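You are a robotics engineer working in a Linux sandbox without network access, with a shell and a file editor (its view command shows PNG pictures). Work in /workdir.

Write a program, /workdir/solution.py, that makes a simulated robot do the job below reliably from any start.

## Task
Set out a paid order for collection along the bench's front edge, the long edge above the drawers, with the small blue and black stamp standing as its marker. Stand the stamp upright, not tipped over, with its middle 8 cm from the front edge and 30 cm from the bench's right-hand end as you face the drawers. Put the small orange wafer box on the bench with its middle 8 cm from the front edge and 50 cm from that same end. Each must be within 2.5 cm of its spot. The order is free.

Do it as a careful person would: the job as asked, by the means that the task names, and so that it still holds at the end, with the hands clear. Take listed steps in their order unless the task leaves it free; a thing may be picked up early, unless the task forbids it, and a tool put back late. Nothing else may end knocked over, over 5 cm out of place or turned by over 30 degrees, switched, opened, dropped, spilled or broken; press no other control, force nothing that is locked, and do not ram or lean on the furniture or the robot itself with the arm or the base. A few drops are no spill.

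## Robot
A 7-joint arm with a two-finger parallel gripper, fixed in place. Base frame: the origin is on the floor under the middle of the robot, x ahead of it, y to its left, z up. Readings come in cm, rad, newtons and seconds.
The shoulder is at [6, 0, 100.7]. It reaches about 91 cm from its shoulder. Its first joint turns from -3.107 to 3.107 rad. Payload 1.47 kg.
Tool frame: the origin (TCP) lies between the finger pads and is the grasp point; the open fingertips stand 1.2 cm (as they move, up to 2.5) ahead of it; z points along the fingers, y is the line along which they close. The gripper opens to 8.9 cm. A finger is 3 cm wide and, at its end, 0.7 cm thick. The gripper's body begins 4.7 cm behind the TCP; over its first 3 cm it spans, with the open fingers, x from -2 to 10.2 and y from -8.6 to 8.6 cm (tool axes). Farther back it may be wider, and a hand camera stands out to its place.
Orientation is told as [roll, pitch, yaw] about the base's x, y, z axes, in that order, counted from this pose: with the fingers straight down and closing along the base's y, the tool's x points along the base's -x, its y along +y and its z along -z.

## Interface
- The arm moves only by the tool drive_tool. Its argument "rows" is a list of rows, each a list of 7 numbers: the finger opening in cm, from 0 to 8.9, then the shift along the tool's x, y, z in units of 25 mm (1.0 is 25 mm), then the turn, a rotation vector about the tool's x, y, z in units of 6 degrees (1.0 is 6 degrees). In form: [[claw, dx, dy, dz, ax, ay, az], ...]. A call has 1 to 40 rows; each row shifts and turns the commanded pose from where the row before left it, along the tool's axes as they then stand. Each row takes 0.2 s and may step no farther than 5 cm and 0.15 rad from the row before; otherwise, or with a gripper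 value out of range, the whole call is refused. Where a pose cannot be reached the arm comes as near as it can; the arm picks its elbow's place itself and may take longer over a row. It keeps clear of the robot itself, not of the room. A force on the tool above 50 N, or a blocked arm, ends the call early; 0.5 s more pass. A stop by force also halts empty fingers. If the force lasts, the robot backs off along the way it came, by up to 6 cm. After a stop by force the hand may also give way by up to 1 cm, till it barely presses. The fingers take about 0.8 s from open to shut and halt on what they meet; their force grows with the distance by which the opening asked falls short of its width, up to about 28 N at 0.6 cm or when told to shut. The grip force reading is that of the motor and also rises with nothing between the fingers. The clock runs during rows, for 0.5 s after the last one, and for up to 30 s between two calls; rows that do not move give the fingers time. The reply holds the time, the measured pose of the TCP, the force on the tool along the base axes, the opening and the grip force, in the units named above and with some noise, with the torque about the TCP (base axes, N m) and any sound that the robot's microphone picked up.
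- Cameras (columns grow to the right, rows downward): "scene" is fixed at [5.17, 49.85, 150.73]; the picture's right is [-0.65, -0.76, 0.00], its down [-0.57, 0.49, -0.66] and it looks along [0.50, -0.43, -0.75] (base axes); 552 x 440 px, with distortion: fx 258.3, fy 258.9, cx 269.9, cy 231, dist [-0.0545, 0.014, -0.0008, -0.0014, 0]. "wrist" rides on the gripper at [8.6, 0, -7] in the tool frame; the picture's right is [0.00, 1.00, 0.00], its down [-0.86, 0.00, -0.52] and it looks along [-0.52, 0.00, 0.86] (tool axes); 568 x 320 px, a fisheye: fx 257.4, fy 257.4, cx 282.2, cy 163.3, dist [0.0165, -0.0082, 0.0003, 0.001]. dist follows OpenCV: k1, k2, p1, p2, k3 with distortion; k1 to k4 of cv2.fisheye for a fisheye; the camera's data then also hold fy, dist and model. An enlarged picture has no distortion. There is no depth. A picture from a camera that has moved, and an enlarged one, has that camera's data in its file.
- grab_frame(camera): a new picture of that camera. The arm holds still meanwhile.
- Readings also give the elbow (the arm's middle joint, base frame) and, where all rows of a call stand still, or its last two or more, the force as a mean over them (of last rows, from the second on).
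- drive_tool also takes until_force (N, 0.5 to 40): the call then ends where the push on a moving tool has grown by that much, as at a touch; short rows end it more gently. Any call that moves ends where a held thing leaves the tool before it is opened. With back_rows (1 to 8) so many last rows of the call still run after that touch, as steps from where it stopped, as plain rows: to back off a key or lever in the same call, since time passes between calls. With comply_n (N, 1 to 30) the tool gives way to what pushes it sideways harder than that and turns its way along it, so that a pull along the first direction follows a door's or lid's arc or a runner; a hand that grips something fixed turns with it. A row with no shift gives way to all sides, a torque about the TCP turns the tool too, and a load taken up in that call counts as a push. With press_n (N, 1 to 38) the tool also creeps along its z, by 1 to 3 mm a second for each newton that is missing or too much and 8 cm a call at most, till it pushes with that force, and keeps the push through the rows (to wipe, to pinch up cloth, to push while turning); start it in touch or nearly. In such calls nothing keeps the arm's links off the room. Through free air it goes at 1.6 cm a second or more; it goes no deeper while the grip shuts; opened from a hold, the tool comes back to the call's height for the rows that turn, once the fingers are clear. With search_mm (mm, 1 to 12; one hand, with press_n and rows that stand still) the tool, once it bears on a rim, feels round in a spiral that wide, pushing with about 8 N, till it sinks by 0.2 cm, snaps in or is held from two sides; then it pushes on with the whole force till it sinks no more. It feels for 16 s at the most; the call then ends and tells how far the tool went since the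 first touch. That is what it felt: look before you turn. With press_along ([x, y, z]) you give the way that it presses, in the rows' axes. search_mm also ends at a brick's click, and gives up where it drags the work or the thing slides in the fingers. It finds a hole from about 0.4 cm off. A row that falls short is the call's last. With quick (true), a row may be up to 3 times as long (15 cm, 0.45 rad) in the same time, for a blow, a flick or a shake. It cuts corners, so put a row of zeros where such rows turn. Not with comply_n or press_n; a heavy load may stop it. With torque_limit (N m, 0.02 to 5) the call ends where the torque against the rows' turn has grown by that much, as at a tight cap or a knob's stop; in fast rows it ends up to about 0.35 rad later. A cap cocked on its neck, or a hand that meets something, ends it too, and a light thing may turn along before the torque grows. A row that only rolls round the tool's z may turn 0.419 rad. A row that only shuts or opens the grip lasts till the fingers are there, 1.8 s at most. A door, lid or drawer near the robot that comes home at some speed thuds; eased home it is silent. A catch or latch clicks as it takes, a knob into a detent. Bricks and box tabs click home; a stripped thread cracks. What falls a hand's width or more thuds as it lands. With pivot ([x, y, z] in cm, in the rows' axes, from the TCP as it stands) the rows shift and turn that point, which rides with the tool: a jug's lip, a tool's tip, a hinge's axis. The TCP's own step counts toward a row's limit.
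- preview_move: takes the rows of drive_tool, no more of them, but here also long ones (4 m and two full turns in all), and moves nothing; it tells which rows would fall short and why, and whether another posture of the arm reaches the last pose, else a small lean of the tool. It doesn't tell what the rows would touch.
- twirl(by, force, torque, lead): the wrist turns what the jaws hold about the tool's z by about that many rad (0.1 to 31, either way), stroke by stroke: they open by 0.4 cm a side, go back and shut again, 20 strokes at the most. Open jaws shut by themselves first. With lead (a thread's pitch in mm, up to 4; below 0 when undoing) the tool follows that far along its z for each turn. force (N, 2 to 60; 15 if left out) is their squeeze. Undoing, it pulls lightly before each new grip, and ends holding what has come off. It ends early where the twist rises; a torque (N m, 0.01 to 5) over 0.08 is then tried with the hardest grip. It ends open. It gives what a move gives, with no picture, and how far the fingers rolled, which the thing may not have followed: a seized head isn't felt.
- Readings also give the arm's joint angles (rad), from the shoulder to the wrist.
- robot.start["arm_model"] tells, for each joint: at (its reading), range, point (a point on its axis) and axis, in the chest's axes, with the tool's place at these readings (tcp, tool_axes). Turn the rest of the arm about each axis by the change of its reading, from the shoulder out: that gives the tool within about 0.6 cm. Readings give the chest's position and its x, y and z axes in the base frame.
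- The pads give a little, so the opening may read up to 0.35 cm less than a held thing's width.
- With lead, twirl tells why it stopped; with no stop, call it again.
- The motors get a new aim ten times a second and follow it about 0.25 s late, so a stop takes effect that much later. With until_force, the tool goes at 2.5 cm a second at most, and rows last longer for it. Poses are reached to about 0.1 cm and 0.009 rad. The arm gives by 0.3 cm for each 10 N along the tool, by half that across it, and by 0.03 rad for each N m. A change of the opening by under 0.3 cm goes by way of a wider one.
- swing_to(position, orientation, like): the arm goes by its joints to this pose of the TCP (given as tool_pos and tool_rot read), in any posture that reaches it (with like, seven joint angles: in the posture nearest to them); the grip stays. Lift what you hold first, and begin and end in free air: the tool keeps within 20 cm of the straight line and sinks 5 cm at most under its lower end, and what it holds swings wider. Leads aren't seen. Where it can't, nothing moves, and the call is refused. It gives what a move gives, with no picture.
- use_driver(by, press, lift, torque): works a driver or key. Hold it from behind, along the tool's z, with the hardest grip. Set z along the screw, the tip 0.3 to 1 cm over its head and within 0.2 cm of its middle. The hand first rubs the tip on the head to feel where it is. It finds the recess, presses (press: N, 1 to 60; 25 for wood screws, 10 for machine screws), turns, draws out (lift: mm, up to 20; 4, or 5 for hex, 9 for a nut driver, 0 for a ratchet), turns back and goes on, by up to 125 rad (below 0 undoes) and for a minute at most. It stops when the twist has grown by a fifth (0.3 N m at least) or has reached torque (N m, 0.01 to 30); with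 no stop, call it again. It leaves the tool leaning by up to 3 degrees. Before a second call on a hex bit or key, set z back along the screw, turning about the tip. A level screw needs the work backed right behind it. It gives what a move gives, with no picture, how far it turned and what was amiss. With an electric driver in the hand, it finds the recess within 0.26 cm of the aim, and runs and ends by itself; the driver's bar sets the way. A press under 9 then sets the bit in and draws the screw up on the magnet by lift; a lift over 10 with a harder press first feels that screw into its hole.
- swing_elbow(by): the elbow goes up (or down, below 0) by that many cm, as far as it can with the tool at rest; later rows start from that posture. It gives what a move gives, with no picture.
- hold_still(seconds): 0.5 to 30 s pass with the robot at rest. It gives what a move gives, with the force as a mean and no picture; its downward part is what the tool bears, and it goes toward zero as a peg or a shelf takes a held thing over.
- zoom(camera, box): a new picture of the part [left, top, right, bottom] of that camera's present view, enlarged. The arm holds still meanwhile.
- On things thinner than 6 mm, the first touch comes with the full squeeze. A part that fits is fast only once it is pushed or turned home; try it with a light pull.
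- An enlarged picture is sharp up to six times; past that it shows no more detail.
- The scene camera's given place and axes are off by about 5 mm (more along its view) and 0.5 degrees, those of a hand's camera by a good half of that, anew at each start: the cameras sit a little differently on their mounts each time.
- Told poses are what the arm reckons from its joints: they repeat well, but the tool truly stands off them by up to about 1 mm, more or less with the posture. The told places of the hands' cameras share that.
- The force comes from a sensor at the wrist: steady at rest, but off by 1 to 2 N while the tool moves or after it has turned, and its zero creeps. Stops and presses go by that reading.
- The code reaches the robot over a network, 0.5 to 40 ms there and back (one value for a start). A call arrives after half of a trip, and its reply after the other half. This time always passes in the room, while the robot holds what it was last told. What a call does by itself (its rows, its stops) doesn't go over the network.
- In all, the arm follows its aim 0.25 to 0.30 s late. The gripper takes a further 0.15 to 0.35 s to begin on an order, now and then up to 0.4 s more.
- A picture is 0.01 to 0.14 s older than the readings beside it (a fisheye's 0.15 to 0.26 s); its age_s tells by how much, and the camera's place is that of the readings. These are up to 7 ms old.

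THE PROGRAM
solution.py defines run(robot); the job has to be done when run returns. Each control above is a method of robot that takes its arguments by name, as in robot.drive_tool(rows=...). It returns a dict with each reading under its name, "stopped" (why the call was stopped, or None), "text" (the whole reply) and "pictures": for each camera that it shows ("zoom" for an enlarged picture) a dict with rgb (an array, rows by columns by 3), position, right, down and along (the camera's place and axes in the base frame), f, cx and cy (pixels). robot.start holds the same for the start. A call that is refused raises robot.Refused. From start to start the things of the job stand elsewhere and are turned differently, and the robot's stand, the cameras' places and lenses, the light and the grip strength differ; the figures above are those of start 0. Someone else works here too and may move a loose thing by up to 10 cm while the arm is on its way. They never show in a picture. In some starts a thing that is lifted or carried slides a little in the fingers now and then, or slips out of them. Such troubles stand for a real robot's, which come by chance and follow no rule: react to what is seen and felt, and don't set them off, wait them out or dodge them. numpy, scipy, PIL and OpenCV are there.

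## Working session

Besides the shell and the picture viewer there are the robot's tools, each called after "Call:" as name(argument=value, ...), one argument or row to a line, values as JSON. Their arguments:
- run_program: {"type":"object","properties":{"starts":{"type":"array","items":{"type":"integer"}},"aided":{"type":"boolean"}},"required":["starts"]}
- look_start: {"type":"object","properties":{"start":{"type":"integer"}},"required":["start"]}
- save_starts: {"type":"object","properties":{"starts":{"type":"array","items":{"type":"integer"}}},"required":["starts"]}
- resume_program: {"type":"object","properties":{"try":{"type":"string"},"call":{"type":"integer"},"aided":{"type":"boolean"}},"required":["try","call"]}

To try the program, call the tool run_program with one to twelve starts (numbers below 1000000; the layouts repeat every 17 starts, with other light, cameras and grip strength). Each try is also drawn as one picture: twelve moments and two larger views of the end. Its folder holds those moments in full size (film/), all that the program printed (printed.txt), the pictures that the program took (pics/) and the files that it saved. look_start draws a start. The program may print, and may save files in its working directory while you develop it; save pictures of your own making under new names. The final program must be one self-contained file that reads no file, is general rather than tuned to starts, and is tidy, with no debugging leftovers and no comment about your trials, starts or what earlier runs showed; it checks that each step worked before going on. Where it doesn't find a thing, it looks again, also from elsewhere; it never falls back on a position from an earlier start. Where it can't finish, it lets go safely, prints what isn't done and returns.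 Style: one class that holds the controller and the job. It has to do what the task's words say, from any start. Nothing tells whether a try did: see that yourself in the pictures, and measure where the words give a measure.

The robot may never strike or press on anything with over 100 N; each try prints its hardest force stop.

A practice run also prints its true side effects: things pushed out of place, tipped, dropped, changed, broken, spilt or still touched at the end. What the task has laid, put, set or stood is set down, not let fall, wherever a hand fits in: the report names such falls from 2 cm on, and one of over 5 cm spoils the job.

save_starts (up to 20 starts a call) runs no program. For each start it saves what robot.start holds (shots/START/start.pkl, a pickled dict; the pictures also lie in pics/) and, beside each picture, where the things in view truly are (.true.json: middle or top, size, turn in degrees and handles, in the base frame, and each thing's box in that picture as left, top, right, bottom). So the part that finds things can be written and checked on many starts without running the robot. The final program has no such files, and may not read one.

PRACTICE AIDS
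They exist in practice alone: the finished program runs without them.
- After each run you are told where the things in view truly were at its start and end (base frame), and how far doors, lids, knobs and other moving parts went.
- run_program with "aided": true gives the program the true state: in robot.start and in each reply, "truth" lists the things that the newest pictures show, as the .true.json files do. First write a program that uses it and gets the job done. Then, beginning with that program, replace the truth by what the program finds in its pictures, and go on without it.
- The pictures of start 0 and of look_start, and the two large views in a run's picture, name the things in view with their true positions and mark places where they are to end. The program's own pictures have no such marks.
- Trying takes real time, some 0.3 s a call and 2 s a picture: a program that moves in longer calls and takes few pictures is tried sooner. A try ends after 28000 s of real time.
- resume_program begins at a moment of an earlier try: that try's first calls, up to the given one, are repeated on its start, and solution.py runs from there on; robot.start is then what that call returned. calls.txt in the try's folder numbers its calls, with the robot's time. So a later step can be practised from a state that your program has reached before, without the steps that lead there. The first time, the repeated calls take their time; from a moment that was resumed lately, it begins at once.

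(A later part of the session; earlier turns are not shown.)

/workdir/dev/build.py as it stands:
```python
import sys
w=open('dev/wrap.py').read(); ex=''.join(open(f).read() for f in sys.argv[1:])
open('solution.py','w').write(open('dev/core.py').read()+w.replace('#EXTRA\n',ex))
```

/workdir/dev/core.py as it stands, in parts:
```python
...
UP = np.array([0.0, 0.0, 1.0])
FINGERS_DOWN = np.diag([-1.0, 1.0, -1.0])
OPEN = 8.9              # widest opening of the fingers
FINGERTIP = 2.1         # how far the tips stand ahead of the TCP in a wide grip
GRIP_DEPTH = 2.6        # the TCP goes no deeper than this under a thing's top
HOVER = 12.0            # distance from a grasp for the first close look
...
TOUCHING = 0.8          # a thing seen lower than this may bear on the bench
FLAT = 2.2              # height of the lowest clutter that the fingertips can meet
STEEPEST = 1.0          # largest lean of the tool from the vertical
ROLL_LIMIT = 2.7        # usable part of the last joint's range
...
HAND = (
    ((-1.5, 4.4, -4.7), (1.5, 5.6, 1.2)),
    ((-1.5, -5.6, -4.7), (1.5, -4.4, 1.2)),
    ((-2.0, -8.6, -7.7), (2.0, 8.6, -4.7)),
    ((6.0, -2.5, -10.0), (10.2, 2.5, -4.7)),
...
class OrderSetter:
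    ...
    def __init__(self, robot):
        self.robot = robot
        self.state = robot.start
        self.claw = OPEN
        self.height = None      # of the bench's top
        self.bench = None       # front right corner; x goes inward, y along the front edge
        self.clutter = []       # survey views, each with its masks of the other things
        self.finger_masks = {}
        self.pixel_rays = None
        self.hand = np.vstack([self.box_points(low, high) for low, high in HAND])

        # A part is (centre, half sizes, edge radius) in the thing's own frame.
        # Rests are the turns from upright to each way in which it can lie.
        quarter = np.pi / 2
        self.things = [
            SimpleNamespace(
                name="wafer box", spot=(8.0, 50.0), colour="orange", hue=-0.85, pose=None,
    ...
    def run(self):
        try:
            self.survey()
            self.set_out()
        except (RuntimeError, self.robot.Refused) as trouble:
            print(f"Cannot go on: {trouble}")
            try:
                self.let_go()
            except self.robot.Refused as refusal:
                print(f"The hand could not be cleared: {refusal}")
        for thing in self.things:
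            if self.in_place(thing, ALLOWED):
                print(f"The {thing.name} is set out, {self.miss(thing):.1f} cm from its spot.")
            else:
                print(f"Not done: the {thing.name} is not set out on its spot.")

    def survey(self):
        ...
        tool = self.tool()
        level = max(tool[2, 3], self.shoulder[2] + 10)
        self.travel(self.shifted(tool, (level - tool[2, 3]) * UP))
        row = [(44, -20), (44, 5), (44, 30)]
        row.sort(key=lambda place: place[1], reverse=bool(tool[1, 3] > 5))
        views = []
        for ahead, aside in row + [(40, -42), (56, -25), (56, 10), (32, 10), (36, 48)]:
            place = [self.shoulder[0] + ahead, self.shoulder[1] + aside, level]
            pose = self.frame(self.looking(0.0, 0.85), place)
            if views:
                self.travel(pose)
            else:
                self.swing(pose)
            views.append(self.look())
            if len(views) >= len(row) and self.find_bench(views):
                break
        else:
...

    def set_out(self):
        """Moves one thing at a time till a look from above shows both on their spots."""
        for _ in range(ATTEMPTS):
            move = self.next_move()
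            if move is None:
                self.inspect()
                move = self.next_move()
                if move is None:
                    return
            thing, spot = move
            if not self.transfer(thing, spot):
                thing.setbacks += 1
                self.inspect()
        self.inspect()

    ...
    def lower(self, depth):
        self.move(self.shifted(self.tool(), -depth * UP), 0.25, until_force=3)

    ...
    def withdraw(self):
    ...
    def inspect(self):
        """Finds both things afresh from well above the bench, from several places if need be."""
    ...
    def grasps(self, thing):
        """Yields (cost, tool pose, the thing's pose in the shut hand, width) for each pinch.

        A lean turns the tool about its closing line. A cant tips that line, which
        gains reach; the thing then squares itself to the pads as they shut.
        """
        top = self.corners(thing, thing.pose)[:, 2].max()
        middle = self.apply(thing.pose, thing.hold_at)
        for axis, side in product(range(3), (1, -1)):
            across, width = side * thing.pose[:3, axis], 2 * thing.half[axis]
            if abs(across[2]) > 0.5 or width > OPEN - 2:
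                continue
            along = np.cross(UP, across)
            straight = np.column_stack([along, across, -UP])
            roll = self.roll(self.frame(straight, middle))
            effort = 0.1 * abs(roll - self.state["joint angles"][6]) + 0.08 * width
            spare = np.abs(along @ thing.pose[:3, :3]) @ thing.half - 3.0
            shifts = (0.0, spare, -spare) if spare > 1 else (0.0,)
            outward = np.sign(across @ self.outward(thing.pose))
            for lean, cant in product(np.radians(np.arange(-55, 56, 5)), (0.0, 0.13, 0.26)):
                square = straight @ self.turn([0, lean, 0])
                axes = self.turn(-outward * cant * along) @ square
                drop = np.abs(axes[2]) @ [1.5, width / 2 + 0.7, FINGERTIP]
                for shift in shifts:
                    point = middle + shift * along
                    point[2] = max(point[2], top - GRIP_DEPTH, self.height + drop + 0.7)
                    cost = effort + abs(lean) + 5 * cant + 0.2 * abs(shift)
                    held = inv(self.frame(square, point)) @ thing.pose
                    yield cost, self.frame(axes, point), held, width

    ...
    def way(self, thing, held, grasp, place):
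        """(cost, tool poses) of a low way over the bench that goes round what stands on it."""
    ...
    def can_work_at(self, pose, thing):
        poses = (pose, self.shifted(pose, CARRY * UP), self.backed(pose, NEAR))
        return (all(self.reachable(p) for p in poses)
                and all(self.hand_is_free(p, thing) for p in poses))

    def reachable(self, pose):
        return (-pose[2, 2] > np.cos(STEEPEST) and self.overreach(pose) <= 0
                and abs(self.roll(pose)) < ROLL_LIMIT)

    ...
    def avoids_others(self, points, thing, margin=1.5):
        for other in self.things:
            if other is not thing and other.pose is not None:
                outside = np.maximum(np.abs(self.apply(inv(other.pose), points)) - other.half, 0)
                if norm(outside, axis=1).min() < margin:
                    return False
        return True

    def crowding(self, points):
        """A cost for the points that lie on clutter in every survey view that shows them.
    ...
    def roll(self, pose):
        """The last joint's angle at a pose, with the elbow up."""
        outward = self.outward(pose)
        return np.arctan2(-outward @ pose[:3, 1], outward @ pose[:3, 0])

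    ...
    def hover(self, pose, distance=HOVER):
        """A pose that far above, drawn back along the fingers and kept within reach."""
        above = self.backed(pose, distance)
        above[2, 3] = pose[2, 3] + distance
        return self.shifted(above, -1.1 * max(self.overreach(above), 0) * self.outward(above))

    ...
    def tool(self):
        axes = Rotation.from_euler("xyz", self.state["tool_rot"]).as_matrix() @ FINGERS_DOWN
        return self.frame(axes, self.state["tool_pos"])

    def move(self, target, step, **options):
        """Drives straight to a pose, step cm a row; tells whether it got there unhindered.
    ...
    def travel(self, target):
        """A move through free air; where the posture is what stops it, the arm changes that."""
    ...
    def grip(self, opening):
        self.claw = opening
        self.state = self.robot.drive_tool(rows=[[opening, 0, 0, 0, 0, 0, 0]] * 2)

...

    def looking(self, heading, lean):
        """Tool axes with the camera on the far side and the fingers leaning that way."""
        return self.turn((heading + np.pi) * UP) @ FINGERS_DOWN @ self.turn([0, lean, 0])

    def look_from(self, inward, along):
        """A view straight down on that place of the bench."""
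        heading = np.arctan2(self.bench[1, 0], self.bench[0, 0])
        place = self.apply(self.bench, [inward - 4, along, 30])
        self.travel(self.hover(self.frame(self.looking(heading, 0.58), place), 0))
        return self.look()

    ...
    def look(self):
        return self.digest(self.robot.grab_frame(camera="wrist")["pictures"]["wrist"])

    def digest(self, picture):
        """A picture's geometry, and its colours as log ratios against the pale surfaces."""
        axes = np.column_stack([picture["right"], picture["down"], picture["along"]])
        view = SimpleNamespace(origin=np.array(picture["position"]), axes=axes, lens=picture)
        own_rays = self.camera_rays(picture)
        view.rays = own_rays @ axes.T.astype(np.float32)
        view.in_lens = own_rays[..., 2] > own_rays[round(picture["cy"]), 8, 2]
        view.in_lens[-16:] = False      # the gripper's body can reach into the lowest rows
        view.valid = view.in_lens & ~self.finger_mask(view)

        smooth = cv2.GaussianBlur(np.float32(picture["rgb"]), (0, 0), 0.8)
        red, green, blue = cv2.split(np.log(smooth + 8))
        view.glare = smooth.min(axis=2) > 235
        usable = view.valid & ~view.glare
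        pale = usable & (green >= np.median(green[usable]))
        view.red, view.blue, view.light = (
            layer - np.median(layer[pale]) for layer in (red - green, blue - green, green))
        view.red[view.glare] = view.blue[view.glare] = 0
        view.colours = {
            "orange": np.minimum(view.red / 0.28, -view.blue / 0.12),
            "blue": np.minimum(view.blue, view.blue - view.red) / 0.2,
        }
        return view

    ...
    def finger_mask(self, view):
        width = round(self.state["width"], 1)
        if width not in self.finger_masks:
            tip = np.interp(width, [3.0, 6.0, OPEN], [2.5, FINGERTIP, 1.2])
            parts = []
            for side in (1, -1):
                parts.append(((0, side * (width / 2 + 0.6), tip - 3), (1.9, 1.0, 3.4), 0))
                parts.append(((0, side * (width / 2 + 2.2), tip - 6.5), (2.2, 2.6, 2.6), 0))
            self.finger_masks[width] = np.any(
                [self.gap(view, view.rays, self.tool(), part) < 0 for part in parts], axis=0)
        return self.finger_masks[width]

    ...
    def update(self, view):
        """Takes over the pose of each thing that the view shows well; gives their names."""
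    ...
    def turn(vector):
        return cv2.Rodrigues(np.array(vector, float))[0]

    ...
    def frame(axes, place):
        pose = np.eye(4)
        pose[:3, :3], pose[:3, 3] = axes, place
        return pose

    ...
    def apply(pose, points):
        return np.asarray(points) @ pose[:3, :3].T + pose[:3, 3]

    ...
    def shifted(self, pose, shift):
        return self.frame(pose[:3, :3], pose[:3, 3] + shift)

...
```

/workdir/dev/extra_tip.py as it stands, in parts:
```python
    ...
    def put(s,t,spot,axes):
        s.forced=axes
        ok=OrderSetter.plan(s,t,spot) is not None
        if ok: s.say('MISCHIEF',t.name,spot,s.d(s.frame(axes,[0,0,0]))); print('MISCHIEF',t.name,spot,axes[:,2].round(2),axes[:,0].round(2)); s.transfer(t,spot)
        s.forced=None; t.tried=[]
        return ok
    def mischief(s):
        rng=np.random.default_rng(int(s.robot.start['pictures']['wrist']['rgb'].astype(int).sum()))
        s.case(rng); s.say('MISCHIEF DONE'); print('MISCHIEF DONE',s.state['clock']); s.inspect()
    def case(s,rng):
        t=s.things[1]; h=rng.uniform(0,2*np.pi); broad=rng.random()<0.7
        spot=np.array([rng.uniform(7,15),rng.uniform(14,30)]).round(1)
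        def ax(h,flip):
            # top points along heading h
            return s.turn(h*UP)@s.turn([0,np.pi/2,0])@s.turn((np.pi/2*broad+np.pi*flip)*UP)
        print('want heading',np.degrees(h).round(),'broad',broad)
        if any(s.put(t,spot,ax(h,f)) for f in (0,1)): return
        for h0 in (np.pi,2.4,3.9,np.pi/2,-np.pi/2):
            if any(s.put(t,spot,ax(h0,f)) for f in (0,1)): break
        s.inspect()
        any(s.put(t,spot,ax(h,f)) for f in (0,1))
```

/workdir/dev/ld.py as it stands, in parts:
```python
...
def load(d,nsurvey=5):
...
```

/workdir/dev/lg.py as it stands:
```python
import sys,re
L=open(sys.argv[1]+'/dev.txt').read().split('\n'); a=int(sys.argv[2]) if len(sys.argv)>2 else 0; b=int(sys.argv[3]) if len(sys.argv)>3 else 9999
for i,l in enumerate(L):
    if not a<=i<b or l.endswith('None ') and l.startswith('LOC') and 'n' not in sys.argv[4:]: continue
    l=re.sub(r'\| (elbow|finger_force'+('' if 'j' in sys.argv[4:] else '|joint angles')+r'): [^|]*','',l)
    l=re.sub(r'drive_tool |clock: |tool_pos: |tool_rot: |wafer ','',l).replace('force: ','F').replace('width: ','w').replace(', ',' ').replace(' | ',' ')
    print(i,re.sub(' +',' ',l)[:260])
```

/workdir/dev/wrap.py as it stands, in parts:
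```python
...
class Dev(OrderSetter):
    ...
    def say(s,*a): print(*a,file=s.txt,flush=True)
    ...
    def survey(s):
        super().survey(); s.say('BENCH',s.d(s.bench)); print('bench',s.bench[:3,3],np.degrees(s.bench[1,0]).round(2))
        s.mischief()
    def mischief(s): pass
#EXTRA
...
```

```bash
cd /workdir && python dev/lg.py runs/007_start5 0 175 | cut -c1-215
```

```text
0  1.0 [26.4 36.86 110.64] [0.0 0.0 0.0] F[0.2 0.0 0.1] w8.89 
1  swing_to 5.3 [50.01 30.05 110.65] [0.007 0.846 -3.135] F[3.1 -1.0 -0.4] w8.89 
2  7.8 [49.97 4.94 110.62] [-0.004 0.85 3.14] F[3.4 -0.9 -0.5] w8.89 
3  10.2 [49.94 -20.05 110.66] [-0.002 0.85 3.14] F[3.4 -0.6 -0.6] w8.89 
4  12.8 [60.46 -10.46 110.81] [0.002 0.585 3.142] F[3.4 -0.9 0.1] w8.89 
5  15.5 [67.28 19.54 110.72] [0.001 0.583 3.14] F[2.9 -1.2 0.1] w8.89 
6 LOC 4 box [70.46 26.13 82.24] yaw 88 z [0. 0. 1.] [([69.8 25.9 81.5] -90.0 0)]
7 LOC 4 stamp [71.87 -9.91 84.34] yaw 91 z [0. 0. 1.] [([71.5 -10.5 83.6] -90.0 0)]
8 LOC 4 box [70.46 25.98 82.24] yaw -90 z [0. 0. 1.] [([69.8 25.9 81.5] -90.0 0)]
9 LOC 4 stamp [ 71.88 -10.38 84.34] yaw 90 z [0. 0. 1.] [([71.5 -10.5 83.6] -90.0 0)]
10 LOC 4 box [70.55 25.99 82.24] yaw -91 z [0. 0. 1.] [([69.8 25.9 81.5] -90.0 0)]
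11 LOC 4 stamp [ 71.99 -10.44 84.34] yaw -91 z [0. 0. 1.] [([71.5 -10.5 83.6] -90.0 0)]
12 LOC 4 box [70.58 25.83 82.24] yaw -91 z [0. 0. 1.] [([69.8 25.9 81.5] -90.0 0)]
13 LOC 4 stamp [ 72.28 -10.46 84.34] yaw 90 z [0. 0. 1.] [([71.5 -10.5 83.6] -90.0 0)]
14 LOC 4 box [70.45 26.02 82.24] yaw 89 z [0. 0. 1.] [([69.8 25.9 81.5] -90.0 0)]
15 LOC 4 stamp [72.17 -9.73 84.34] yaw 88 z [0. 0. 1.] [([71.5 -10.5 83.6] -90.0 0)]
16 BENCH [ 55.13 -26.34 80.74] yaw -0 z [0. 0. 1.]
17 MISCHIEF stamp [ 8.3 15. ] [0. 0. 0.] yaw 180 z [-1. 0. 0.]
18 PLAN stamp [ 8.3 15. ] cost 1.64 w 3.4 grasp [72.17 -9.73 85.34] yaw -86 z [ 0.12 0.57 -0.81] last [ 62.47 -11.37 86.84] yaw -0 z [ 0.82 -0. -0.57] n 3 0.1s
19  22.5 [70.55 -16.64 97.18] [-0.154 -0.607 1.628] F[2.0 -0.9 2.4] w8.89 
20 LOC 5 box [69.66 22.02 82.24] yaw 93 z [0. 0. 1.] [([69.8 25.9 81.5] -90.0 0)]
21 LOC 5 stamp [ 71.23 -12.2 84.34] yaw 91 z [0. 0. 1.] [([71.5 -10.5 83.6] -90.0 0)]
22 PLAN stamp [ 8.3 15. ] cost 1.57 w 3.4 grasp [ 71.23 -12.2 85.34] yaw -84 z [ 0.1 0.57 -0.81] last [ 62.47 -11.37 86.84] yaw -0 z [ 0.82 -0. -0.57] n 3 0.1s
23  26.9 [70.73 -15.5 90.25] [-0.157 -0.609 1.675] F[0.0 0.1 0.1] w8.89 
24 LOC 6 box None [([69.8 25.9 81.5] -90.0 0)]
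25 LOC 6 stamp [ 71.77 -11.94 84.34] yaw 81 z [0. 0. 1.] [([71.5 -10.5 83.6] -90.0 0)]
26  28.7 [69.91 -18.32 95.18] [-0.155 -0.609 1.675] F[0.1 -0.1 -0.2] w8.89 
27 PLAN stamp [ 8.3 15. ] cost 0.94 w 3.4 grasp [ 71.77 -11.94 85.34] yaw -99 z [ 0.09 0.57 -0.82] last [ 62.47 -11.37 86.84] yaw -0 z [ 0.82 -0. -0.57] n 3 0.0s
28  29.9 [69.22 -18.26 97.37] [-0.002 -0.606 1.419] F[-0.4 0.0 0.3] w8.89 
29 LOC 7 box [69.81 22.42 82.24] yaw 90 z [0. 0. 1.] [([69.8 25.9 81.5] -90.0 0)]
30 LOC 7 stamp [ 71.27 -12. 84.34] yaw 84 z [0. 0. 1.] [([71.5 -10.5 83.6] -90.0 0)]
31 PLAN stamp [ 8.3 15. ] cost 0.92 w 3.4 grasp [ 71.27 -12. 85.34] yaw -96 z [ 0.06 0.57 -0.82] last [ 62.47 -11.37 86.84] yaw -0 z [ 0.82 -0. -0.57] n 3 0.0s
32  34.4 [70.98 -15.45 90.34] [-0.002 -0.616 1.464] F[0.1 0.3 -0.1] w8.89 
33 LOC 8 box None [([69.8 25.9 81.5] -90.0 0)]
34 LOC 8 stamp [ 71.52 -12.03 84.34] yaw -91 z [0. 0. 1.] [([71.5 -10.5 83.6] -90.0 0)]
35  38.1 [71.21 -11.99 85.32] [0.0 -0.607 1.464] F[0.1 0.0 0.0] w8.89 
36 TRK 9 stamp [ 71.7 -10.73 83.41] yaw 84 z [-0. 0. 1.] [([71.5 -10.5 83.6] -90.0 0)]
37  40.0 [70.81 -15.44 90.17] [-0.002 -0.607 1.464] F[0.1 -0.1 -0.4] w8.89 
38  41.3 [69.55 -17.35 95.33] [-0.002 -0.607 1.464] F[0.3 0.3 0.1] w8.89 
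39 PLAN stamp [ 8.3 15. ] cost 1.17 w 3.4 grasp [ 71.52 -12.03 85.34] yaw 89 z [-0.01 -0.57 -0.82] last [ 62.47 -11.37 86.84] yaw -0 z [ 0.82 -0. -0.57] n 3 0.0s
40  47.5 [71.74 -5.11 97.3] [0.0 -0.605 -1.592] F[-1.3 0.2 -1.0] w8.89 
41 LOC 10 box None [([69.8 25.9 81.5] -90.0 0)]
42 LOC 10 stamp [71.55 -9.13 84.34] yaw 90 z [0. 0. 1.] [([71.5 -10.5 83.6] -90.0 0)]
43 PLAN stamp [ 8.3 15. ] cost 2.00 w 3.4 grasp [71.55 -9.13 85.34] yaw -82 z [ 0.09 0.71 -0.7 ] last [ 62.47 -11.37 86.84] yaw -0 z [ 0.71 -0. -0.71] n 3 0.1s
44 PLAN stamp [ 8.3 15. ] cost 2.00 w 3.4 grasp [71.55 -9.13 85.34] yaw -82 z [ 0.09 0.71 -0.7 ] last [ 62.47 -11.37 86.84] yaw -0 z [ 0.71 -0. -0.71] n 3 0.1s
45  54.2 [68.4 -17.12 97.33] [-0.178 -0.777 1.707] F[0.2 -0.1 0.3] w8.89 
46 LOC 11 box [69.87 21.66 82.24] yaw 91 z [0. 0. 1.] [([69.8 25.9 81.5] -90.0 0)]
47 LOC 11 stamp [ 71.33 -12.11 84.34] yaw 85 z [0. 0. 1.] [([71.5 -10.5 83.6] -90.0 0)]
48 PLAN stamp [ 8.3 15. ] cost 1.23 w 3.4 grasp [ 71.33 -12.11 85.34] yaw -95 z [ 0.05 0.57 -0.82] last [ 62.47 -11.37 86.84] yaw -0 z [ 0.82 -0. -0.57] n 3 0.1s
49 PLAN stamp [ 8.3 15. ] cost 1.23 w 3.4 grasp [ 71.33 -12.11 85.34] yaw -95 z [ 0.05 0.57 -0.82] last [ 62.47 -11.37 86.84] yaw -0 z [ 0.82 -0. -0.57] n 3 0.1s
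50  55.8 [67.95 -18.13 97.42] [-0.011 -0.611 1.499] F[0.0 0.0 -0.1] w8.89 
51 LOC 12 box [70.31 22.13 82.24] yaw 85 z [0. 0. 1.] [([69.8 25.9 81.5] -90.0 0)]
52 LOC 12 stamp [ 71.25 -12.05 84.34] yaw 83 z [0. 0. 1.] [([71.5 -10.5 83.6] -90.0 0)]
53 PLAN stamp [ 8.3 15. ] cost 1.23 w 3.4 grasp [ 71.25 -12.05 85.34] yaw -97 z [ 0.07 0.57 -0.82] last [ 62.47 -11.37 86.84] yaw -0 z [ 0.82 -0. -0.57] n 3 0.1s
54  60.8 [70.77 -15.43 90.21] [0.012 -0.613 1.445] F[-0.1 -0.2 0.4] w8.89 
55 LOC 13 box None [([69.8 25.9 81.5] -90.0 0)]
56 LOC 13 stamp [ 71.45 -12.16 84.34] yaw -92 z [0. 0. 1.] [([71.5 -10.5 83.6] -90.0 0)]
57  64.4 [71.23 -12.07 85.29] [0.001 -0.607 1.454] F[0.2 0.0 -0.2] w8.89 
58 TRK 14 stamp [ 71.73 -10.72 83.4 ] yaw 84 z [-0. 0. 1.] [([71.5 -10.5 83.6] -90.0 0)]
59  66.2 [70.81 -15.45 90.22] [-0.003 -0.606 1.461] F[0.2 -0.1 0.0] w8.89 
60  67.6 [69.66 -17.5 95.23] [-0.003 -0.606 1.461] F[0.1 0.2 0.0] w8.89 
61  71.7 [63.42 11.69 110.9] [0.0 0.578 3.133] F[1.4 -0.2 -2.2] w8.89 
62 LOC 15 box [70.4 25.66 82.24] yaw 90 z [0. 0. 1.] [([69.8 25.9 81.5] -90.0 0)]
63 LOC 15 stamp [ 72.15 -10.52 84.34] yaw 90 z [0. 0. 1.] [([71.5 -10.5 83.6] -90.0 0)]
64 MISCHIEF DONE
65  73.4 [63.31 11.58 110.71] [0.002 0.577 -3.142] F[1.3 -0.1 -2.3] w8.89 
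66 LOC 16 box [70.42 25.89 82.24] yaw -90 z [0. 0. 1.] [([69.8 25.9 81.5] -90.0 0)]
67 LOC 16 stamp [ 72.05 -10.15 84.34] yaw 90 z [0. 0. 1.] [([71.5 -10.5 83.6] -90.0 0)]
68 PLAN box [ 8. 50.] cost 1.07 w 6.0 grasp [70.42 25.89 83.98] yaw 90 z [ 0. 0.42 -0.91] last [63.28 23.63 86.98] yaw 90 z [ 0. 0.42 -0.91] n 2 0.2s
69 PLAN box [ 8. 50.] cost 1.07 w 6.0 grasp [70.42 25.89 83.98] yaw 90 z [ 0. 0.42 -0.91] last [63.28 23.63 86.98] yaw 90 z [ 0. 0.42 -0.91] n 2 0.2s
70  77.7 [70.37 20.9 95.99] [0.002 0.44 -1.573] F[0.7 0.2 -1.6] w8.89 
71 LOC 17 box [69.74 26.55 82.24] yaw 90 z [0. 0. 1.] [([69.8 25.9 81.5] -90.0 0)]
72 LOC 17 stamp None [([71.5 -10.5 83.6] -90.0 0)]
73 PLAN box [ 8. 50.] cost 0.87 w 6.0 grasp [69.74 26.55 83.93] yaw 90 z [ 0. 0.34 -0.94] last [63.28 23.63 86.93] yaw 90 z [ 0. 0.34 -0.94] n 2 0.2s
74  81.8 [69.76 24.56 89.56] [-0.002 0.349 -1.575] F[0.3 -0.1 -0.2] w8.89 
75 LOC 18 box [74.04 27.83 82.24] yaw 88 z [0. 0. 1.] [([76.4 27.9 81.5] -96.0 0)]
76 LOC 18 stamp None [([71.5 -10.5 83.6] -90.0 0)]
77  83.6 [69.76 22.63 95.27] [0.0 0.349 -1.575] F[-0.1 -0.3 -0.1] w8.89 
78 PLAN box [ 8. 50.] cost 1.81 w 6.0 grasp [74.04 27.83 83.99] yaw 88 z [ 0.03 0.71 -0.71] last [63.28 23.63 86.99] yaw 90 z [ 0. 0.71 -0.71] n 2 0.1s
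79  85.2 [73.72 19.29 95.92] [-0.002 0.787 -1.609] F[0.6 0.0 -0.4] w8.89 
80 LOC 19 box [76.34 28.17 82.24] yaw 83 z [0. 0. 1.] [([76.4 27.9 81.5] -96.0 0)]
81 LOC 19 stamp None [([71.5 -10.5 83.6] -90.0 0)]
82 PLAN box [ 8. 50.] cost 2.38 w 6.0 grasp [76.34 28.17 84.87] yaw 92 z [ 0.28 0.47 -0.84] last [63.28 23.63 87.87] yaw 90 z [ 0. 0.5 -0.87] n 2 0.1s
83 PLAN box [ 8. 50.] cost 2.38 w 6.0 grasp [76.34 28.17 84.87] yaw 92 z [ 0.28 0.47 -0.84] last [63.28 23.63 87.87] yaw 90 z [ 0. 0.5 -0.87] n 2 0.1s
84  87.1 [72.97 22.54 96.87] [0.299 0.506 -1.546] F[-0.3 0.3 -1.0] w8.89 
85 LOC 20 box [76.3 28.36 82.24] yaw -97 z [0. 0. 1.] [([76.4 27.9 81.5] -96.0 0)]
86 LOC 20 stamp None [([71.5 -10.5 83.6] -90.0 0)]
87 PLAN box [ 8. 50.] cost 2.38 w 6.0 grasp [76.3 28.36 84.87] yaw 92 z [ 0.28 0.47 -0.84] last [63.28 23.63 87.87] yaw 90 z [ 0. 0.5 -0.87] n 2 0.1s
88  91.4 [74.65 25.48 89.93] [0.299 0.504 -1.546] F[0.6 -0.3 0.3] w8.89 
89 LOC 21 box [76.3 28.54 82.24] yaw 83 z [0. 0. 1.] [([76.4 27.9 81.5] -96.0 0)]
90 LOC 21 stamp None [([71.5 -10.5 83.6] -90.0 0)]
91  95.0 [76.31 28.37 84.8] [0.297 0.498 -1.538] F[-0.2 0.2 -0.2] w8.89 
92 TRK 22 box [76.3 28.34 81.76] yaw -97 z [-0. -0. 1.] [([76.4 27.9 81.5] -96.0 0)]
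93  100.8 [76.42 28.51 85.67] [0.314 0.506 -1.525] F[-1.5 0.4 8.9] w0.0 
94  103.4 [76.46 28.55 85.62] [0.311 0.506 -1.527] F[-0.2 0.5 -0.1] w8.89 
95  104.9 [74.62 25.54 89.78] [0.3 0.499 -1.533] F[-0.2 0.4 -0.5] w8.89 
96  105.9 [74.73 25.76 90.62] [0.302 0.508 -1.531] F[-0.3 0.4 -0.5] w8.89 
97  107.2 [73.72 23.94 95.22] [0.314 0.506 -1.527] F[-0.3 0.1 -0.4] w8.89 
98 LOC 23 box None [([80.7 27.8 81.5] -96.0 0)]
99 LOC 23 stamp None [([71.5 -10.5 83.6] -90.0 0)]
100  110.6 [63.27 11.6 110.75] [0.005 0.586 3.141] F[0.1 0.0 -0.3] w8.89 
101 LOC 24 box [81.4 27.78 82.24] yaw -96 z [0. 0. 1.] [([80.7 27.8 81.5] -96.0 0)]
102 LOC 24 stamp [ 72.15 -10.26 84.34] yaw 90 z [0. 0. 1.] [([71.5 -10.5 83.6] -90.0 0)]
103 PLAN box [ 8. 50.] cost 4.70 w 6.0 grasp [81.4 27.78 84.87] yaw 92 z [ 0.28 0.47 -0.84] last [63.28 23.63 87.87] yaw 90 z [ 0. 0.5 -0.87] n 3 0.1s
104 PLAN box [ 8. 50.] cost 4.70 w 6.0 grasp [81.4 27.78 84.87] yaw 92 z [ 0.28 0.47 -0.84] last [63.28 23.63 87.87] yaw 90 z [ 0. 0.5 -0.87] n 3 0.0s
105  114.4 [77.99 22.18 96.88] [0.295 0.511 -1.534] F[0.0 0.6 -0.2] w8.89 
106 LOC 25 box [80.63 28.44 82.24] yaw 84 z [0. 0. 1.] [([80.7 27.8 81.5] -96.0 0)]
107 LOC 25 stamp None [([71.5 -10.5 83.6] -90.0 0)]
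108 PLAN box [ 8. 50.] cost 4.25 w 6.0 grasp [80.63 28.44 84.4 ] yaw 92 z [ 0.17 0.75 -0.64] last [63.28 23.63 87.4 ] yaw 90 z [ 0. 0.77 -0.64] n 3 0.1s
109 PLAN box [ 8. 50.] cost 4.25 w 6.0 grasp [80.63 28.44 84.4 ] yaw 92 z [ 0.17 0.75 -0.64] last [63.28 23.63 87.4 ] yaw 90 z [ 0. 0.77 -0.64] n 3 0.1s
110  116.2 [78.55 19.47 96.38] [0.195 0.86 -1.534] F[0.5 0.0 -0.4] w8.89 
111 LOC 26 box [80.56 28.38 82.24] yaw -96 z [0. 0. 1.] [([80.7 27.8 81.5] -96.0 0)]
112 LOC 26 stamp None [([71.5 -10.5 83.6] -90.0 0)]
113 PLAN box [ 8. 50.] cost 4.26 w 6.0 grasp [80.56 28.38 84.4 ] yaw 93 z [ 0.16 0.75 -0.64] last [63.28 23.63 87.4 ] yaw 90 z [ 0. 0.77 -0.64] n 3 0.1s
114  121.1 [79.59 23.91 88.11] [0.208 0.859 -1.526] F[-0.1 0.3 0.3] w8.89 
115 LOC 27 box [80.69 28.11 82.24] yaw 84 z [0. 0. 1.] [([80.7 27.8 81.5] -96.0 0)]
116 LOC 27 stamp None [([71.5 -10.5 83.6] -90.0 0)]
117  124.4 [80.56 28.35 84.51] [0.206 0.866 -1.517] F[0.1 0.0 0.0] w8.89 
118 TRK 28 box [80.7 28.09 81.95] yaw -96 z [-0. 0. 1.] [([80.7 27.8 81.5] -96.0 0)]
119  126.8 [80.55 28.33 84.55] [0.206 0.867 -1.517] F[1.1 -0.4 2.0] w6.0 
120  128.1 [80.58 28.36 87.29] [0.196 0.862 -1.527] F[0.3 -0.3 -0.7] w6.0 
121 TRK 29 box [80.84 28.36 84.18] yaw -98 z [-0.13 0.02 0.99] [([80.8 27.8 84.2] -96.0 1)]
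122  130.4 [71.86 26.05 87.45] [0.105 0.866 -1.548] F[0.1 0.0 -0.5] w6.0 
123 TRK 30 box [71.89 26.06 84.39] yaw -96 z [-0.08 0.01 1. ] [([71.9 25.5 84.4] -94.0 4)]
124  132.7 [63.34 23.61 87.41] [-0.007 0.878 -1.576] F[0.3 -0.3 -0.3] w6.0 
125 TRK 31 box [63.07 23.64 84.27] yaw -93 z [-0.01 -0.01 1. ] [([63.2 23.1 84.4] -90.0 8)]
126  134.2 [63.57 23.63 86.58] [-0.019 0.871 -1.534] F[-0.2 0.2 -0.6] w6.0 
127  136.6 [63.61 23.63 84.95] [-0.018 0.871 -1.533] F[0.2 0.1 0.2] w6.0 stopped in row 10: the force on the tool changed by as much as was asked; the commanded pose now lies on the row's line as far along as the to
128 TRK 32 box [63.29 23.63 81.88] yaw -91 z [-0. 0. 1.] [([63.5 23.1 81.9] -87.0 8)]
129  138.1 [63.61 23.63 84.95] [-0.018 0.871 -1.533] F[0.3 -0.3 0.7] w6.0 stopped in row 3: the force on the tool changed by as much as was asked; the commanded pose now lies on the row's line as far along as the to
130  139.7 [63.52 23.63 84.97] [-0.018 0.871 -1.533] F[0.1 0.2 0.3] w8.89 
131  141.2 [63.89 19.01 88.81] [-0.018 0.871 -1.533] F[0.1 0.3 0.0] w8.89 
132  142.8 [63.96 15.8 95.23] [-0.018 0.871 -1.533] F[0.4 0.0 0.0] w8.89 
133 LOC 33 box [63.43 23.5 82.24] yaw -88 z [0. 0. 1.] [([63.5 23.1 81.5] -87.0 0)]
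134 LOC 33 stamp None [([71.5 -10.5 83.6] -90.0 0)]
135 PLAN stamp [ 8. 30.] cost 0.30 w 3.4 grasp [ 72.15 -10.26 85.34] yaw 90 z [ 0. 0. -1.] last [63.22 3.63 88.34] yaw 90 z [ 0. 0. -1.] n 3 0.0s
136 PLAN stamp [ 8. 30.] cost 0.30 w 3.4 grasp [ 72.15 -10.26 85.34] yaw 90 z [ 0. 0. -1.] last [63.22 3.63 88.34] yaw 90 z [ 0. 0. -1.] n 3 0.0s
137  145.4 [72.24 -10.23 97.36] [0.0 0.0 -1.562] F[-1.2 -0.3 0.5] w8.89 
138 LOC 34 box None [([63.5 23.1 81.5] -87.0 0)]
139 LOC 34 stamp [71.57 -9.82 84.34] yaw 90 z [0. 0. 1.] [([71.5 -10.5 83.6] -90.0 0)]
140 PLAN stamp [ 8. 30.] cost 0.28 w 3.4 grasp [71.57 -9.82 85.34] yaw 90 z [ 0. 0. -1.] last [63.22 3.63 88.34] yaw 90 z [ 0. 0. -1.] n 3 0.0s
141  149.2 [71.62 -9.8 91.35] [0.0 0.002 -1.578] F[0.4 0.1 -0.1] w8.89 
142 LOC 35 box None [([63.5 23.1 81.5] -87.0 0)]
143 LOC 35 stamp [71.56 -9.74 84.34] yaw 89 z [0. 0. 1.] [([71.5 -10.5 83.6] -90.0 0)]
144  153.0 [71.6 -9.87 85.37] [0.0 0.002 -1.578] F[-0.1 0.2 -0.1] w8.89 
145 TRK 36 stamp [ 71.55 -10.13 83.54] yaw 90 z [-0. -0. 1.] [([71.5 -10.5 83.6] -90.0 0)]
146  155.4 [71.6 -9.87 85.4] [0.0 0.002 -1.578] F[-0.1 0.0 0.0] w3.38 
147  156.5 [71.56 -9.8 88.35] [-0.002 -0.007 -1.578] F[-0.1 0.3 -0.6] w3.38 
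148 TRK 37 stamp [71.68 -9.97 86.57] yaw 90 z [-0. -0.06 1. ] [([71.6 -10.5 86.5] -90.0 0)]
149  159.1 [67.44 -3.1 88.3] [0.002 0.005 -1.576] F[-0.2 0.1 -0.2] w3.38 
150 TRK 38 stamp [67.54 -3.18 86.15] yaw 90 z [-0.01 0.06 1. ] [([67.4 -3.7 85.9] -90.0 4)]
151  161.5 [63.16 3.66 88.32] [0.003 -0.003 -1.576] F[0.0 0.0 -0.4] w3.38 
152 TRK 39 stamp [63.24 3.58 86.23] yaw 90 z [-0.01 0.07 1. ] [([63.2 3.0 86.0] -90.0 4)]
153  163.2 [63.2 3.59 87.13] [-0.002 0.064 -1.578] F[0.0 0.1 -0.3] w3.38 
154  165.1 [63.12 3.68 86.0] [-0.002 0.064 -1.576] F[0.0 -0.3 0.5] w3.38 stopped in row 7: the force on the tool changed by as much as was asked; the commanded pose now lies on the row's line as far along as the too
155 TRK 40 stamp [63.23 3.75 83.92] yaw 90 z [-0.01 0. 1. ] [([63.1 3.2 83.6] -90.0 0)]
156  166.6 [63.12 3.68 86.0] [-0.002 0.064 -1.576] F[0.1 -0.1 0.4] w3.38 stopped in row 3: the force on the tool changed by as much as was asked; the commanded pose now lies on the row's line as far along as the too
157  168.4 [63.1 3.68 85.98] [-0.002 0.066 -1.576] F[0.3 0.0 -0.2] w8.89 
158  170.2 [63.18 3.24 91.99] [-0.002 0.066 -1.576] F[0.0 -0.1 -0.2] w8.89 
159  171.3 [63.13 3.0 95.23] [-0.002 0.066 -1.576] F[-0.2 0.2 -0.2] w8.89 
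160 LOC 41 box None [([63.5 23.1 81.5] -87.0 0)]
161 LOC 41 stamp [63.14 3.95 84.34] yaw 89 z [0. 0. 1.] [([63.1 3.2 83.6] -90.0 0)]
162  174.9 [63.31 11.65 110.79] [0.0 0.579 3.138] F[1.4 -0.5 -1.4] w8.89 
163 LOC 42 box [64.18 23.17 82.24] yaw 92 z [0. 0. 1.] [([63.5 23.1 81.5] -87.0 0)]
164 LOC 42 stamp [63.75 3.33 84.34] yaw 91 z [0. 0. 1.] [([63.1 3.2 83.6] -90.0 0)]
165 
```

```bash
cd /workdir && cat > dev/hz.py <<'E'
import sys; sys.path.insert(0,'dev'); from ld import *
for d in sys.argv[1:]:
    D=pickle.load(open(d+'/log2.pkl','rb')); L=D['log']; out=[]
    for e in L:
        if 'track' in e and not e['track'][1] and e['truth']:
            n,p=e['poses'][-1]; t=[x for x in e['truth'] if n in x['name']]
            if p is None or not t: continue
            err=p[:3,3]-t[0]['centre']; A=np.column_stack([e['pic'][k] for k in ('right','down','along')])
            out.append(f'{n[:5]} {err@A}')
    print(d[5:],f"dh {D['bench'][2,3]-80:.2f}",*out)
E
python dev/hz.py runs/006_* runs/007_*
```

```text
006_start102 dh -0.67 wafer [0.12 0.32 0.42] stamp [0.05 0.39 0.5 ]
006_start104 dh -0.48 wafer [ 0.15 -0.32  0.56] wafer [0.2  0.   0.82] stamp [0.12 0.06 0.92]
006_start105 dh -0.15 wafer [ 0.17 -0.12  0.39] stamp [0.12 0.02 0.49]
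006_start108 dh -0.65 wafer [ 0.29 -0.1   0.56] stamp [0.26 0.01 0.65]
007_start1 dh 0.24 wafer [ 0.08  0.28 -0.28] stamp [ 0.01  0.26 -0.27]
007_start12 dh -0.40 wafer [-0.06 -0.22  0.41] stamp [-0.12 -0.06  0.57]
007_start16 dh 0.09 stamp [ 0.3  -0.01  0.2 ] wafer [ 0.15 -0.1   0.09] stamp [ 0.15 -0.1   0.19]
007_start3 dh 0.21 wafer [ 0.34  0.4  -0.19] stamp [ 0.21  0.51 -0.23]
007_start5 dh 0.74 stamp [-0.23 -0.26 -0.12] stamp [-0.25 -0.26 -0.1 ] wafer [-0.08 -0.42 -0.3 ] wafer [ 0.03 -0.42 -0.33] stamp [ 0.05 -0.35 -0.13]
007_start8 dh -0.27 wafer [-0.12 -0.16  0.2 ] stamp [-0.06 -0.01  0.27] stamp [-0.18  0.05  0.46]
```

```bash
cd /workdir && cat > /tmp/e.py <<'E'
import sys; sys.path.insert(0,'dev'); from ed import ed
ed(('''FINGERTIP = 2.1         # how far the tips stand ahead of the TCP in a wide grip
''','''OPEN_TIP = 1.2          # how far the open fingertips stand ahead of the TCP
FINGERTIP = 2.1         # the same in a wide grip
'''),
('FLAT = 2.2              # height of the lowest clutter that the fingertips can meet','FLAT = 2.0              # flat clutter is lower than this'),
('''    ((-1.5, 4.4, -4.7), (1.5, 5.6, 1.2)),
    ((-1.5, -5.6, -4.7), (1.5, -4.4, 1.2)),
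''','''    ((-1.5, 4.4, -4.7), (1.5, 5.6, OPEN_TIP)),
    ((-1.5, -5.6, -4.7), (1.5, -4.4, OPEN_TIP)),
'''),
('[2.5, FINGERTIP, 1.2])','[2.5, FINGERTIP, OPEN_TIP])'),
('''        self.finger_masks = {}
''','''        self.lens_offset = 0.0  # how far the camera sits ahead of its told place
        self.finger_masks = {}
'''),
('''            self.survey()
            self.set_out()
''','''            self.survey()
            self.feel_height()
            self.set_out()
'''),
('''    def set_out(self):
''','''    def feel_height(self):
        """Touches a bare place of the bench lightly, to correct the height that was seen.

        That is off by as much as the camera is along its view, so the camera is corrected too.
        """
        pose = self.bare_place()
        if pose is None:
            return
        self.travel(self.hover(pose))
        self.update(self.look())
        if self.can_work_at(pose, None) and self.move(pose, 0.5, until_force=4):
            self.lower(2 * UNSURE)
            excess = self.height - (self.tool()[2, 3] - OPEN_TIP)
            if self.state["stopped"] and abs(excess) < 0.8 * UNSURE:
                self.height -= excess
                self.lens_offset += excess
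                for known in [self.bench] + [t.pose for t in self.things if t.pose is not None]:
                    known[2, 3] -= excess
                for view, _, _ in self.clutter:
                    view.origin += excess * view.axes[:, 2]
        self.withdraw()

    def bare_place(self):
        """A pose of the open hand just over a free place near the front edge, or None."""
        axes = self.looking(self.heading(), 0.0)
        for inward, along in product((6, 12), sorted(range(10, 60, 3), key=lambda a: abs(a - 30))):
            pose = self.frame(axes, self.apply(self.bench, [inward, along, OPEN_TIP + UNSURE]))
            hand = self.apply(pose, self.hand) - UNSURE * UP
            if self.reachable(pose) and self.avoids_others(hand, None, 3) and not self.crowding(hand):
                return pose
        return None

    def set_out(self):
'''),
('''STEEPEST = 1.0 ''','''UNSURE = 2.0            # the bench's height as it is seen is off by less than this
STEEPEST = 1.0 '''),
('''        heading = np.arctan2(self.bench[1, 0], self.bench[0, 0])
        place = self.apply(self.bench, [inward - 4, along, 30])
        self.travel(self.hover(self.frame(self.looking(heading, 0.58), place), 0))
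''','''        pose = self.bench @ self.frame(self.looking(0.58), [inward - 4, along, 30])
        self.travel(self.hover(pose, 0))
'''),
('''    def looking(self, heading, lean):
        """Tool axes with the camera on the far side and the fingers leaning that way."""
        return self.turn((heading + np.pi) * UP) @ FINGERS_DOWN @ self.turn([0, lean, 0])
''','''    def looking(self, lean):
        """Tool axes with the camera on the far side and the fingers leaning that way."""
        return self.turn(np.pi * UP) @ FINGERS_DOWN @ self.turn([0, lean, 0])
'''),
('self.looking(0.0, 0.85)','self.looking(0.85)'),
('''        axes = self.looking(self.heading(), 0.0)
''',''),
('''self.frame(axes, self.apply(self.bench, [inward, along, OPEN_TIP + UNSURE]))''','''self.bench @ self.frame(self.looking(0), [inward, along, OPEN_TIP + UNSURE])'''),
('''        view = SimpleNamespace(origin=np.array(picture["position"]), axes=axes, lens=picture)
''','''        origin = picture["position"] + self.lens_offset * axes[:, 2]
        view = SimpleNamespace(origin=origin, axes=axes, lens=picture)
'''),
('self.height + drop + 0.7)','self.height + drop + 0.4)'),
('abs(lean) + 5 * cant + ','abs(lean) + 38 * cant ** 2 + '),
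)
ed(('''        s.mischief()
''','''    def feel_height(s):
        super().feel_height(); s.say('FELT',s.height,s.lens_offset); print('felt',round(s.height,2))
        s.mischief()
'''),f='dev/wrap.py')
s=open('dev/extra_tip.py').read()
s=s[:s.index('    def case(')]
open('dev/extra.py','w').write(s)
open('dev/case_tip.py','w').write('''    def case(s,rng):
        t=s.things[1]; h=rng.uniform(0,2*np.pi); d=np.array([np.cos(h),np.sin(h),0])
        spot=(np.array([rng.uniform(9,14),rng.uniform(14,22)])-4*d[:2]).round(1)
        print('want heading',np.degrees(h).round())
        any(s.put(t,spot,s.turn((h+f)*UP)) for f in (np.pi/2,-np.pi/2))
        s.inspect()
        opts=[s.frame(s.turn((h+f)*UP)@FINGERS_DOWN,t.pose[:3,3]-5*d+4.8*UP) for f in (0,np.pi)]
        p=min(opts,key=lambda p:abs(s.roll(p)))
        s.travel(s.hover(p)); s.grip(2.5); s.move(p,2); s.move(s.shifted(p,6.5*d),0.8); s.move(s.hover(s.tool()),3); s.grip(OPEN)
''')
E
python /tmp/e.py && python dev/build.py dev/extra.py dev/case_tip.py && python -c "import solution"
```

```text
(no output)
```

Call:
run_program(
  starts=[1,3,5,8,9,12],
  aided=true,
)

```text
start 1: the program ran to its end; ended at 148 s after 96 calls; force stops 0; side effects: none; picture: runs/008_start1/film.png
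truly, at the start (base frame, cm): self-inking stamp middle [78.9, -18.7, 83.6], turned -90.0 degrees; bench corner top [69.0, 10.0, 80.0], turned -90.0 degrees; wafer box middle [62.6, 14.0, 81.5], turned -90.0 degrees
truly, at the end (base frame, cm): self-inking stamp middle [66.6, 3.2, 83.6], turned -89.0 degrees; bench corner top [69.0, 10.0, 80.0], turned -90.0 degrees; wafer box middle [66.5, 23.3, 81.5], turned -90.0 degrees; loose canister lid middle [90.3, 5.5, 80.6], turned -82.0 degrees
truly, parts that move: second tool cabinet drawer slides from 0 (shut) to 455 (open) mm: 0 at the start, 0 to 0 on the way, 0 at the end
bench [ 58.8  -26.92  80.1 ] 0.29
felt 80.02
want heading 292.0
MISCHIEF stamp [ 7.7 24.1] [0. 0. 1.] [0.93 0.37 0.  ]
MISCHIEF DONE 80.6
The wafer box is set out, 0.8 cm from its spot.
The stamp is set out, 0.3 cm from its spot.

start 3: the program ran to its end; ended at 136 s after 86 calls; force stops 0; side effects: none; picture: runs/008_start3/film.png
truly, at the start (base frame, cm): self-inking stamp middle [78.2, 8.5, 83.6], turned -90.0 degrees; bench corner top [69.0, 20.0, 80.0], turned -90.0 degrees; wafer box middle [73.1, 24.5, 81.5], turned -90.0 degrees
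truly, at the end (base frame, cm): self-inking stamp middle [67.3, 12.6, 83.6], turned -90.0 degrees; bench corner top [69.0, 20.0, 80.0], turned -90.0 degrees; wafer box middle [67.3, 32.7, 81.5], turned -90.0 degrees; loose canister lid middle [90.3, 15.5, 80.6], turned -82.0 degrees; black strap middle [90.6, 28.6, 80.4], its own corners [[97.1, 28.8, 80.1], [95.9, 31.5, 80.1], [87.2, 32.4, 80.3], [90.0, 32.2, 80.5]], 90% lying open; small black cloth middle [93.3, 32.7, 80.2], its own corners [[89.5, 35.4, 80.1], [91.4, 28.9, 80.5], [97.2, 29.9, 80.3], [95.2, 36.6, 80.3]], 100% lying open; sponge middle [100.0, 23.6, 81.2]
truly, parts that move: second tool cabinet drawer slides from 0 (shut) to 455 (open) mm: 0 at the start, 0 to 0 on the way, 0 at the end
bench [ 58.9  -17.07  79.99] -0.12
felt 80.03
want heading 135.0
MISCHIEF stamp [14.1 15.1] [0. 0. 1.] [-0.71 -0.7   0.  ]
MISCHIEF DONE 74.9
The wafer box is set out, 0.5 cm from its spot.
The stamp is set out, 0.8 cm from its spot.

start 5: the program ran to its end; ended at 166 s after 104 calls; force stops 0; side effects: none; picture: runs/008_start5/film.png
truly, at the start (base frame, cm): self-inking stamp middle [71.5, -10.5, 83.6], turned -90.0 degrees; bench corner top [64.0, 10.0, 80.0], turned -90.0 degrees; wafer box middle [69.8, 25.9, 81.5], turned -90.0 degrees
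truly, at the end (base frame, cm): self-inking stamp middle [62.9, 3.1, 83.6], turned -90.0 degrees; bench corner top [64.0, 10.0, 80.0], turned -90.0 degrees; wafer box middle [63.0, 22.7, 81.5], turned -90.0 degrees; loose canister lid middle [85.3, 5.5, 80.6], turned -82.0 degrees; black strap middle [85.6, 18.6, 80.4], its own corners [[92.1, 18.8, 80.1], [90.9, 21.5, 80.1], [82.2, 22.4, 80.3], [85.0, 22.2, 80.5]], 90% lying open; small black cloth middle [88.3, 22.7, 80.2], its own corners [[84.5, 25.4, 80.1], [86.4, 18.9, 80.5], [92.2, 19.9, 80.3], [90.2, 26.6, 80.3]], 100% lying open; sponge middle [95.0, 13.6, 81.2]
bench [ 54.85 -26.61  80.61] -0.18
felt 80.03
want heading 299.0
MISCHIEF stamp [11.9 18.8] [0. 0. 1.] [0.87 0.49 0.  ]
MISCHIEF DONE 80.3
The wafer box was not where the hand aimed; aiming again.
The wafer box is set out, 0.9 cm from its spot.
The stamp is set out, 0.7 cm from its spot.

start 8: the program ran to its end; ended at 139 s after 88 calls; force stops 0; side effects: none; picture: runs/008_start8/film.png
truly, at the start (base frame, cm): self-inking stamp middle [66.3, -10.0, 83.6], turned -90.0 degrees; bench corner top [59.0, 10.0, 80.0], turned -90.0 degrees; wafer box middle [62.7, 15.5, 81.5], turned -90.0 degrees
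truly, at the end (base frame, cm): self-inking stamp middle [57.7, 3.5, 83.6], turned 90.0 degrees; bench corner top [59.0, 10.0, 80.0], turned -90.0 degrees; wafer box middle [57.7, 23.3, 81.5], turned -90.0 degrees; loose canister lid middle [80.3, 5.5, 80.6], turned -82.0 degrees; black strap middle [80.6, 18.6, 80.4], its own corners [[87.1, 18.8, 80.1], [85.9, 21.5, 80.1], [77.2, 22.4, 80.3], [80.0, 22.2, 80.5]], 90% lying open; small black cloth middle [83.3, 22.7, 80.2], its own corners [[79.5, 25.4, 80.1], [81.4, 18.9, 80.5], [87.2, 19.9, 80.3], [85.2, 26.6, 80.3]], 100% lying open; sponge middle [90.0, 13.6, 81.2]
truly, parts that move: second tool cabinet drawer slides from 0 (shut) to 455 (open) mm: 0 at the start, 0 to 0 on the way, 0 at the end
bench [ 49.51 -26.59  80.01] -0.09
felt 80.07
want heading 208.0
MISCHIEF stamp [14.9 20. ] [0. 0. 1.] [ 0.47 -0.88  0.  ]
MISCHIEF DONE 79.6
The wafer box is set out, 0.3 cm from its spot.
The stamp is set out, 0.5 cm from its spot.

start 9: the program ran to its end; ended at 146 s after 86 calls; force stops 0; side effects: none; picture: runs/008_start9/film.png
truly, at the start (base frame, cm): self-inking stamp middle [68.6, 4.7, 83.6], turned -90.0 degrees; bench corner top [64.0, 20.0, 80.0], turned -90.0 degrees; wafer box middle [56.6, 23.8, 81.5], turned -90.0 degrees
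truly, at the end (base frame, cm): self-inking stamp middle [62.4, 13.3, 83.6], turned -90.0 degrees; bench corner top [64.0, 20.0, 80.0], turned -90.0 degrees; wafer box middle [62.6, 33.3, 81.5], turned -90.0 degrees; loose canister lid middle [85.3, 15.5, 80.6], turned -82.0 degrees; black strap middle [85.6, 28.6, 80.4], its own corners [[92.1, 28.8, 80.1], [90.9, 31.5, 80.1], [82.2, 32.4, 80.3], [85.0, 32.2, 80.5]], 90% lying open; small black cloth middle [88.3, 32.7, 80.2], its own corners [[84.5, 35.4, 80.1], [86.4, 28.9, 80.5], [92.2, 29.9, 80.3], [90.2, 36.6, 80.3]], 100% lying open; sponge middle [95.0, 23.6, 81.2]
truly, parts that move: top tool cabinet drawer slides from 0 (shut) to 455 (open) mm: 0 at the start, 0 to 0 on the way, 0 at the end; second tool cabinet drawer slides from 0 (shut) to 455 (open) mm: 0 at the start, 0 to 0 on the way, 0 at the end
bench [ 54.38 -16.81  80.1 ] -0.19
felt 80.09
want heading 13.0
MISCHIEF stamp [ 8.  13.8] [0. 0. 1.] [-0.23  0.97  0.  ]
The stamp slipped or was stopped on the way; setting it down.
MISCHIEF DONE 83.4
The wafer box is set out, 0.2 cm from its spot.
The stamp is set out, 0.1 cm from its spot.

start 12: the program ran to its end; ended at 141 s after 89 calls; force stops 0; side effects: none; picture: runs/008_start12/film.png
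truly, at the start (base frame, cm): self-inking stamp middle [70.3, -7.4, 83.6], turned -90.0 degrees; bench corner top [64.0, 10.0, 80.0], turned -90.0 degrees; wafer box middle [65.6, 9.0, 81.5], turned -90.0 degrees
truly, at the end (base frame, cm): self-inking stamp middle [62.1, 3.5, 83.6], turned 89.0 degrees; bench corner top [64.0, 10.0, 80.0], turned -90.0 degrees; wafer box middle [62.5, 23.3, 81.5], turned -90.0 degrees; loose canister lid middle [85.3, 5.5, 80.6], turned -82.0 degrees; black strap middle [85.6, 18.7, 80.4], its own corners [[92.1, 18.8, 80.1], [90.9, 21.5, 80.1], [82.2, 22.4, 80.3], [84.9, 22.2, 80.5]], 90% lying open; small black cloth middle [88.3, 22.7, 80.2], its own corners [[84.5, 25.4, 80.1], [86.4, 18.9, 80.5], [92.2, 19.9, 80.3], [90.2, 26.6, 80.3]], 100% lying open; sponge middle [95.0, 13.6, 81.2]
truly, parts that move: top tool cabinet drawer slides from 0 (shut) to 455 (open) mm: 0 at the start, 0 to 0 on the way, 0 at the end; second tool cabinet drawer slides from 0 (shut) to 455 (open) mm: 0 at the start, 0 to 0 on the way, 0 at the end
bench [ 54.01 -26.58  79.5 ] -0.19
felt 79.97
want heading 237.0
MISCHIEF stamp [15.4 21.6] [0. 0. 1.] [ 0.84 -0.54  0.  ]
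The stamp slipped or was stopped on the way; setting it down.
MISCHIEF DONE 73.0
The wafer box is set out, 0.4 cm from its spot.
The stamp is set out, 0.2 cm from its spot.
```

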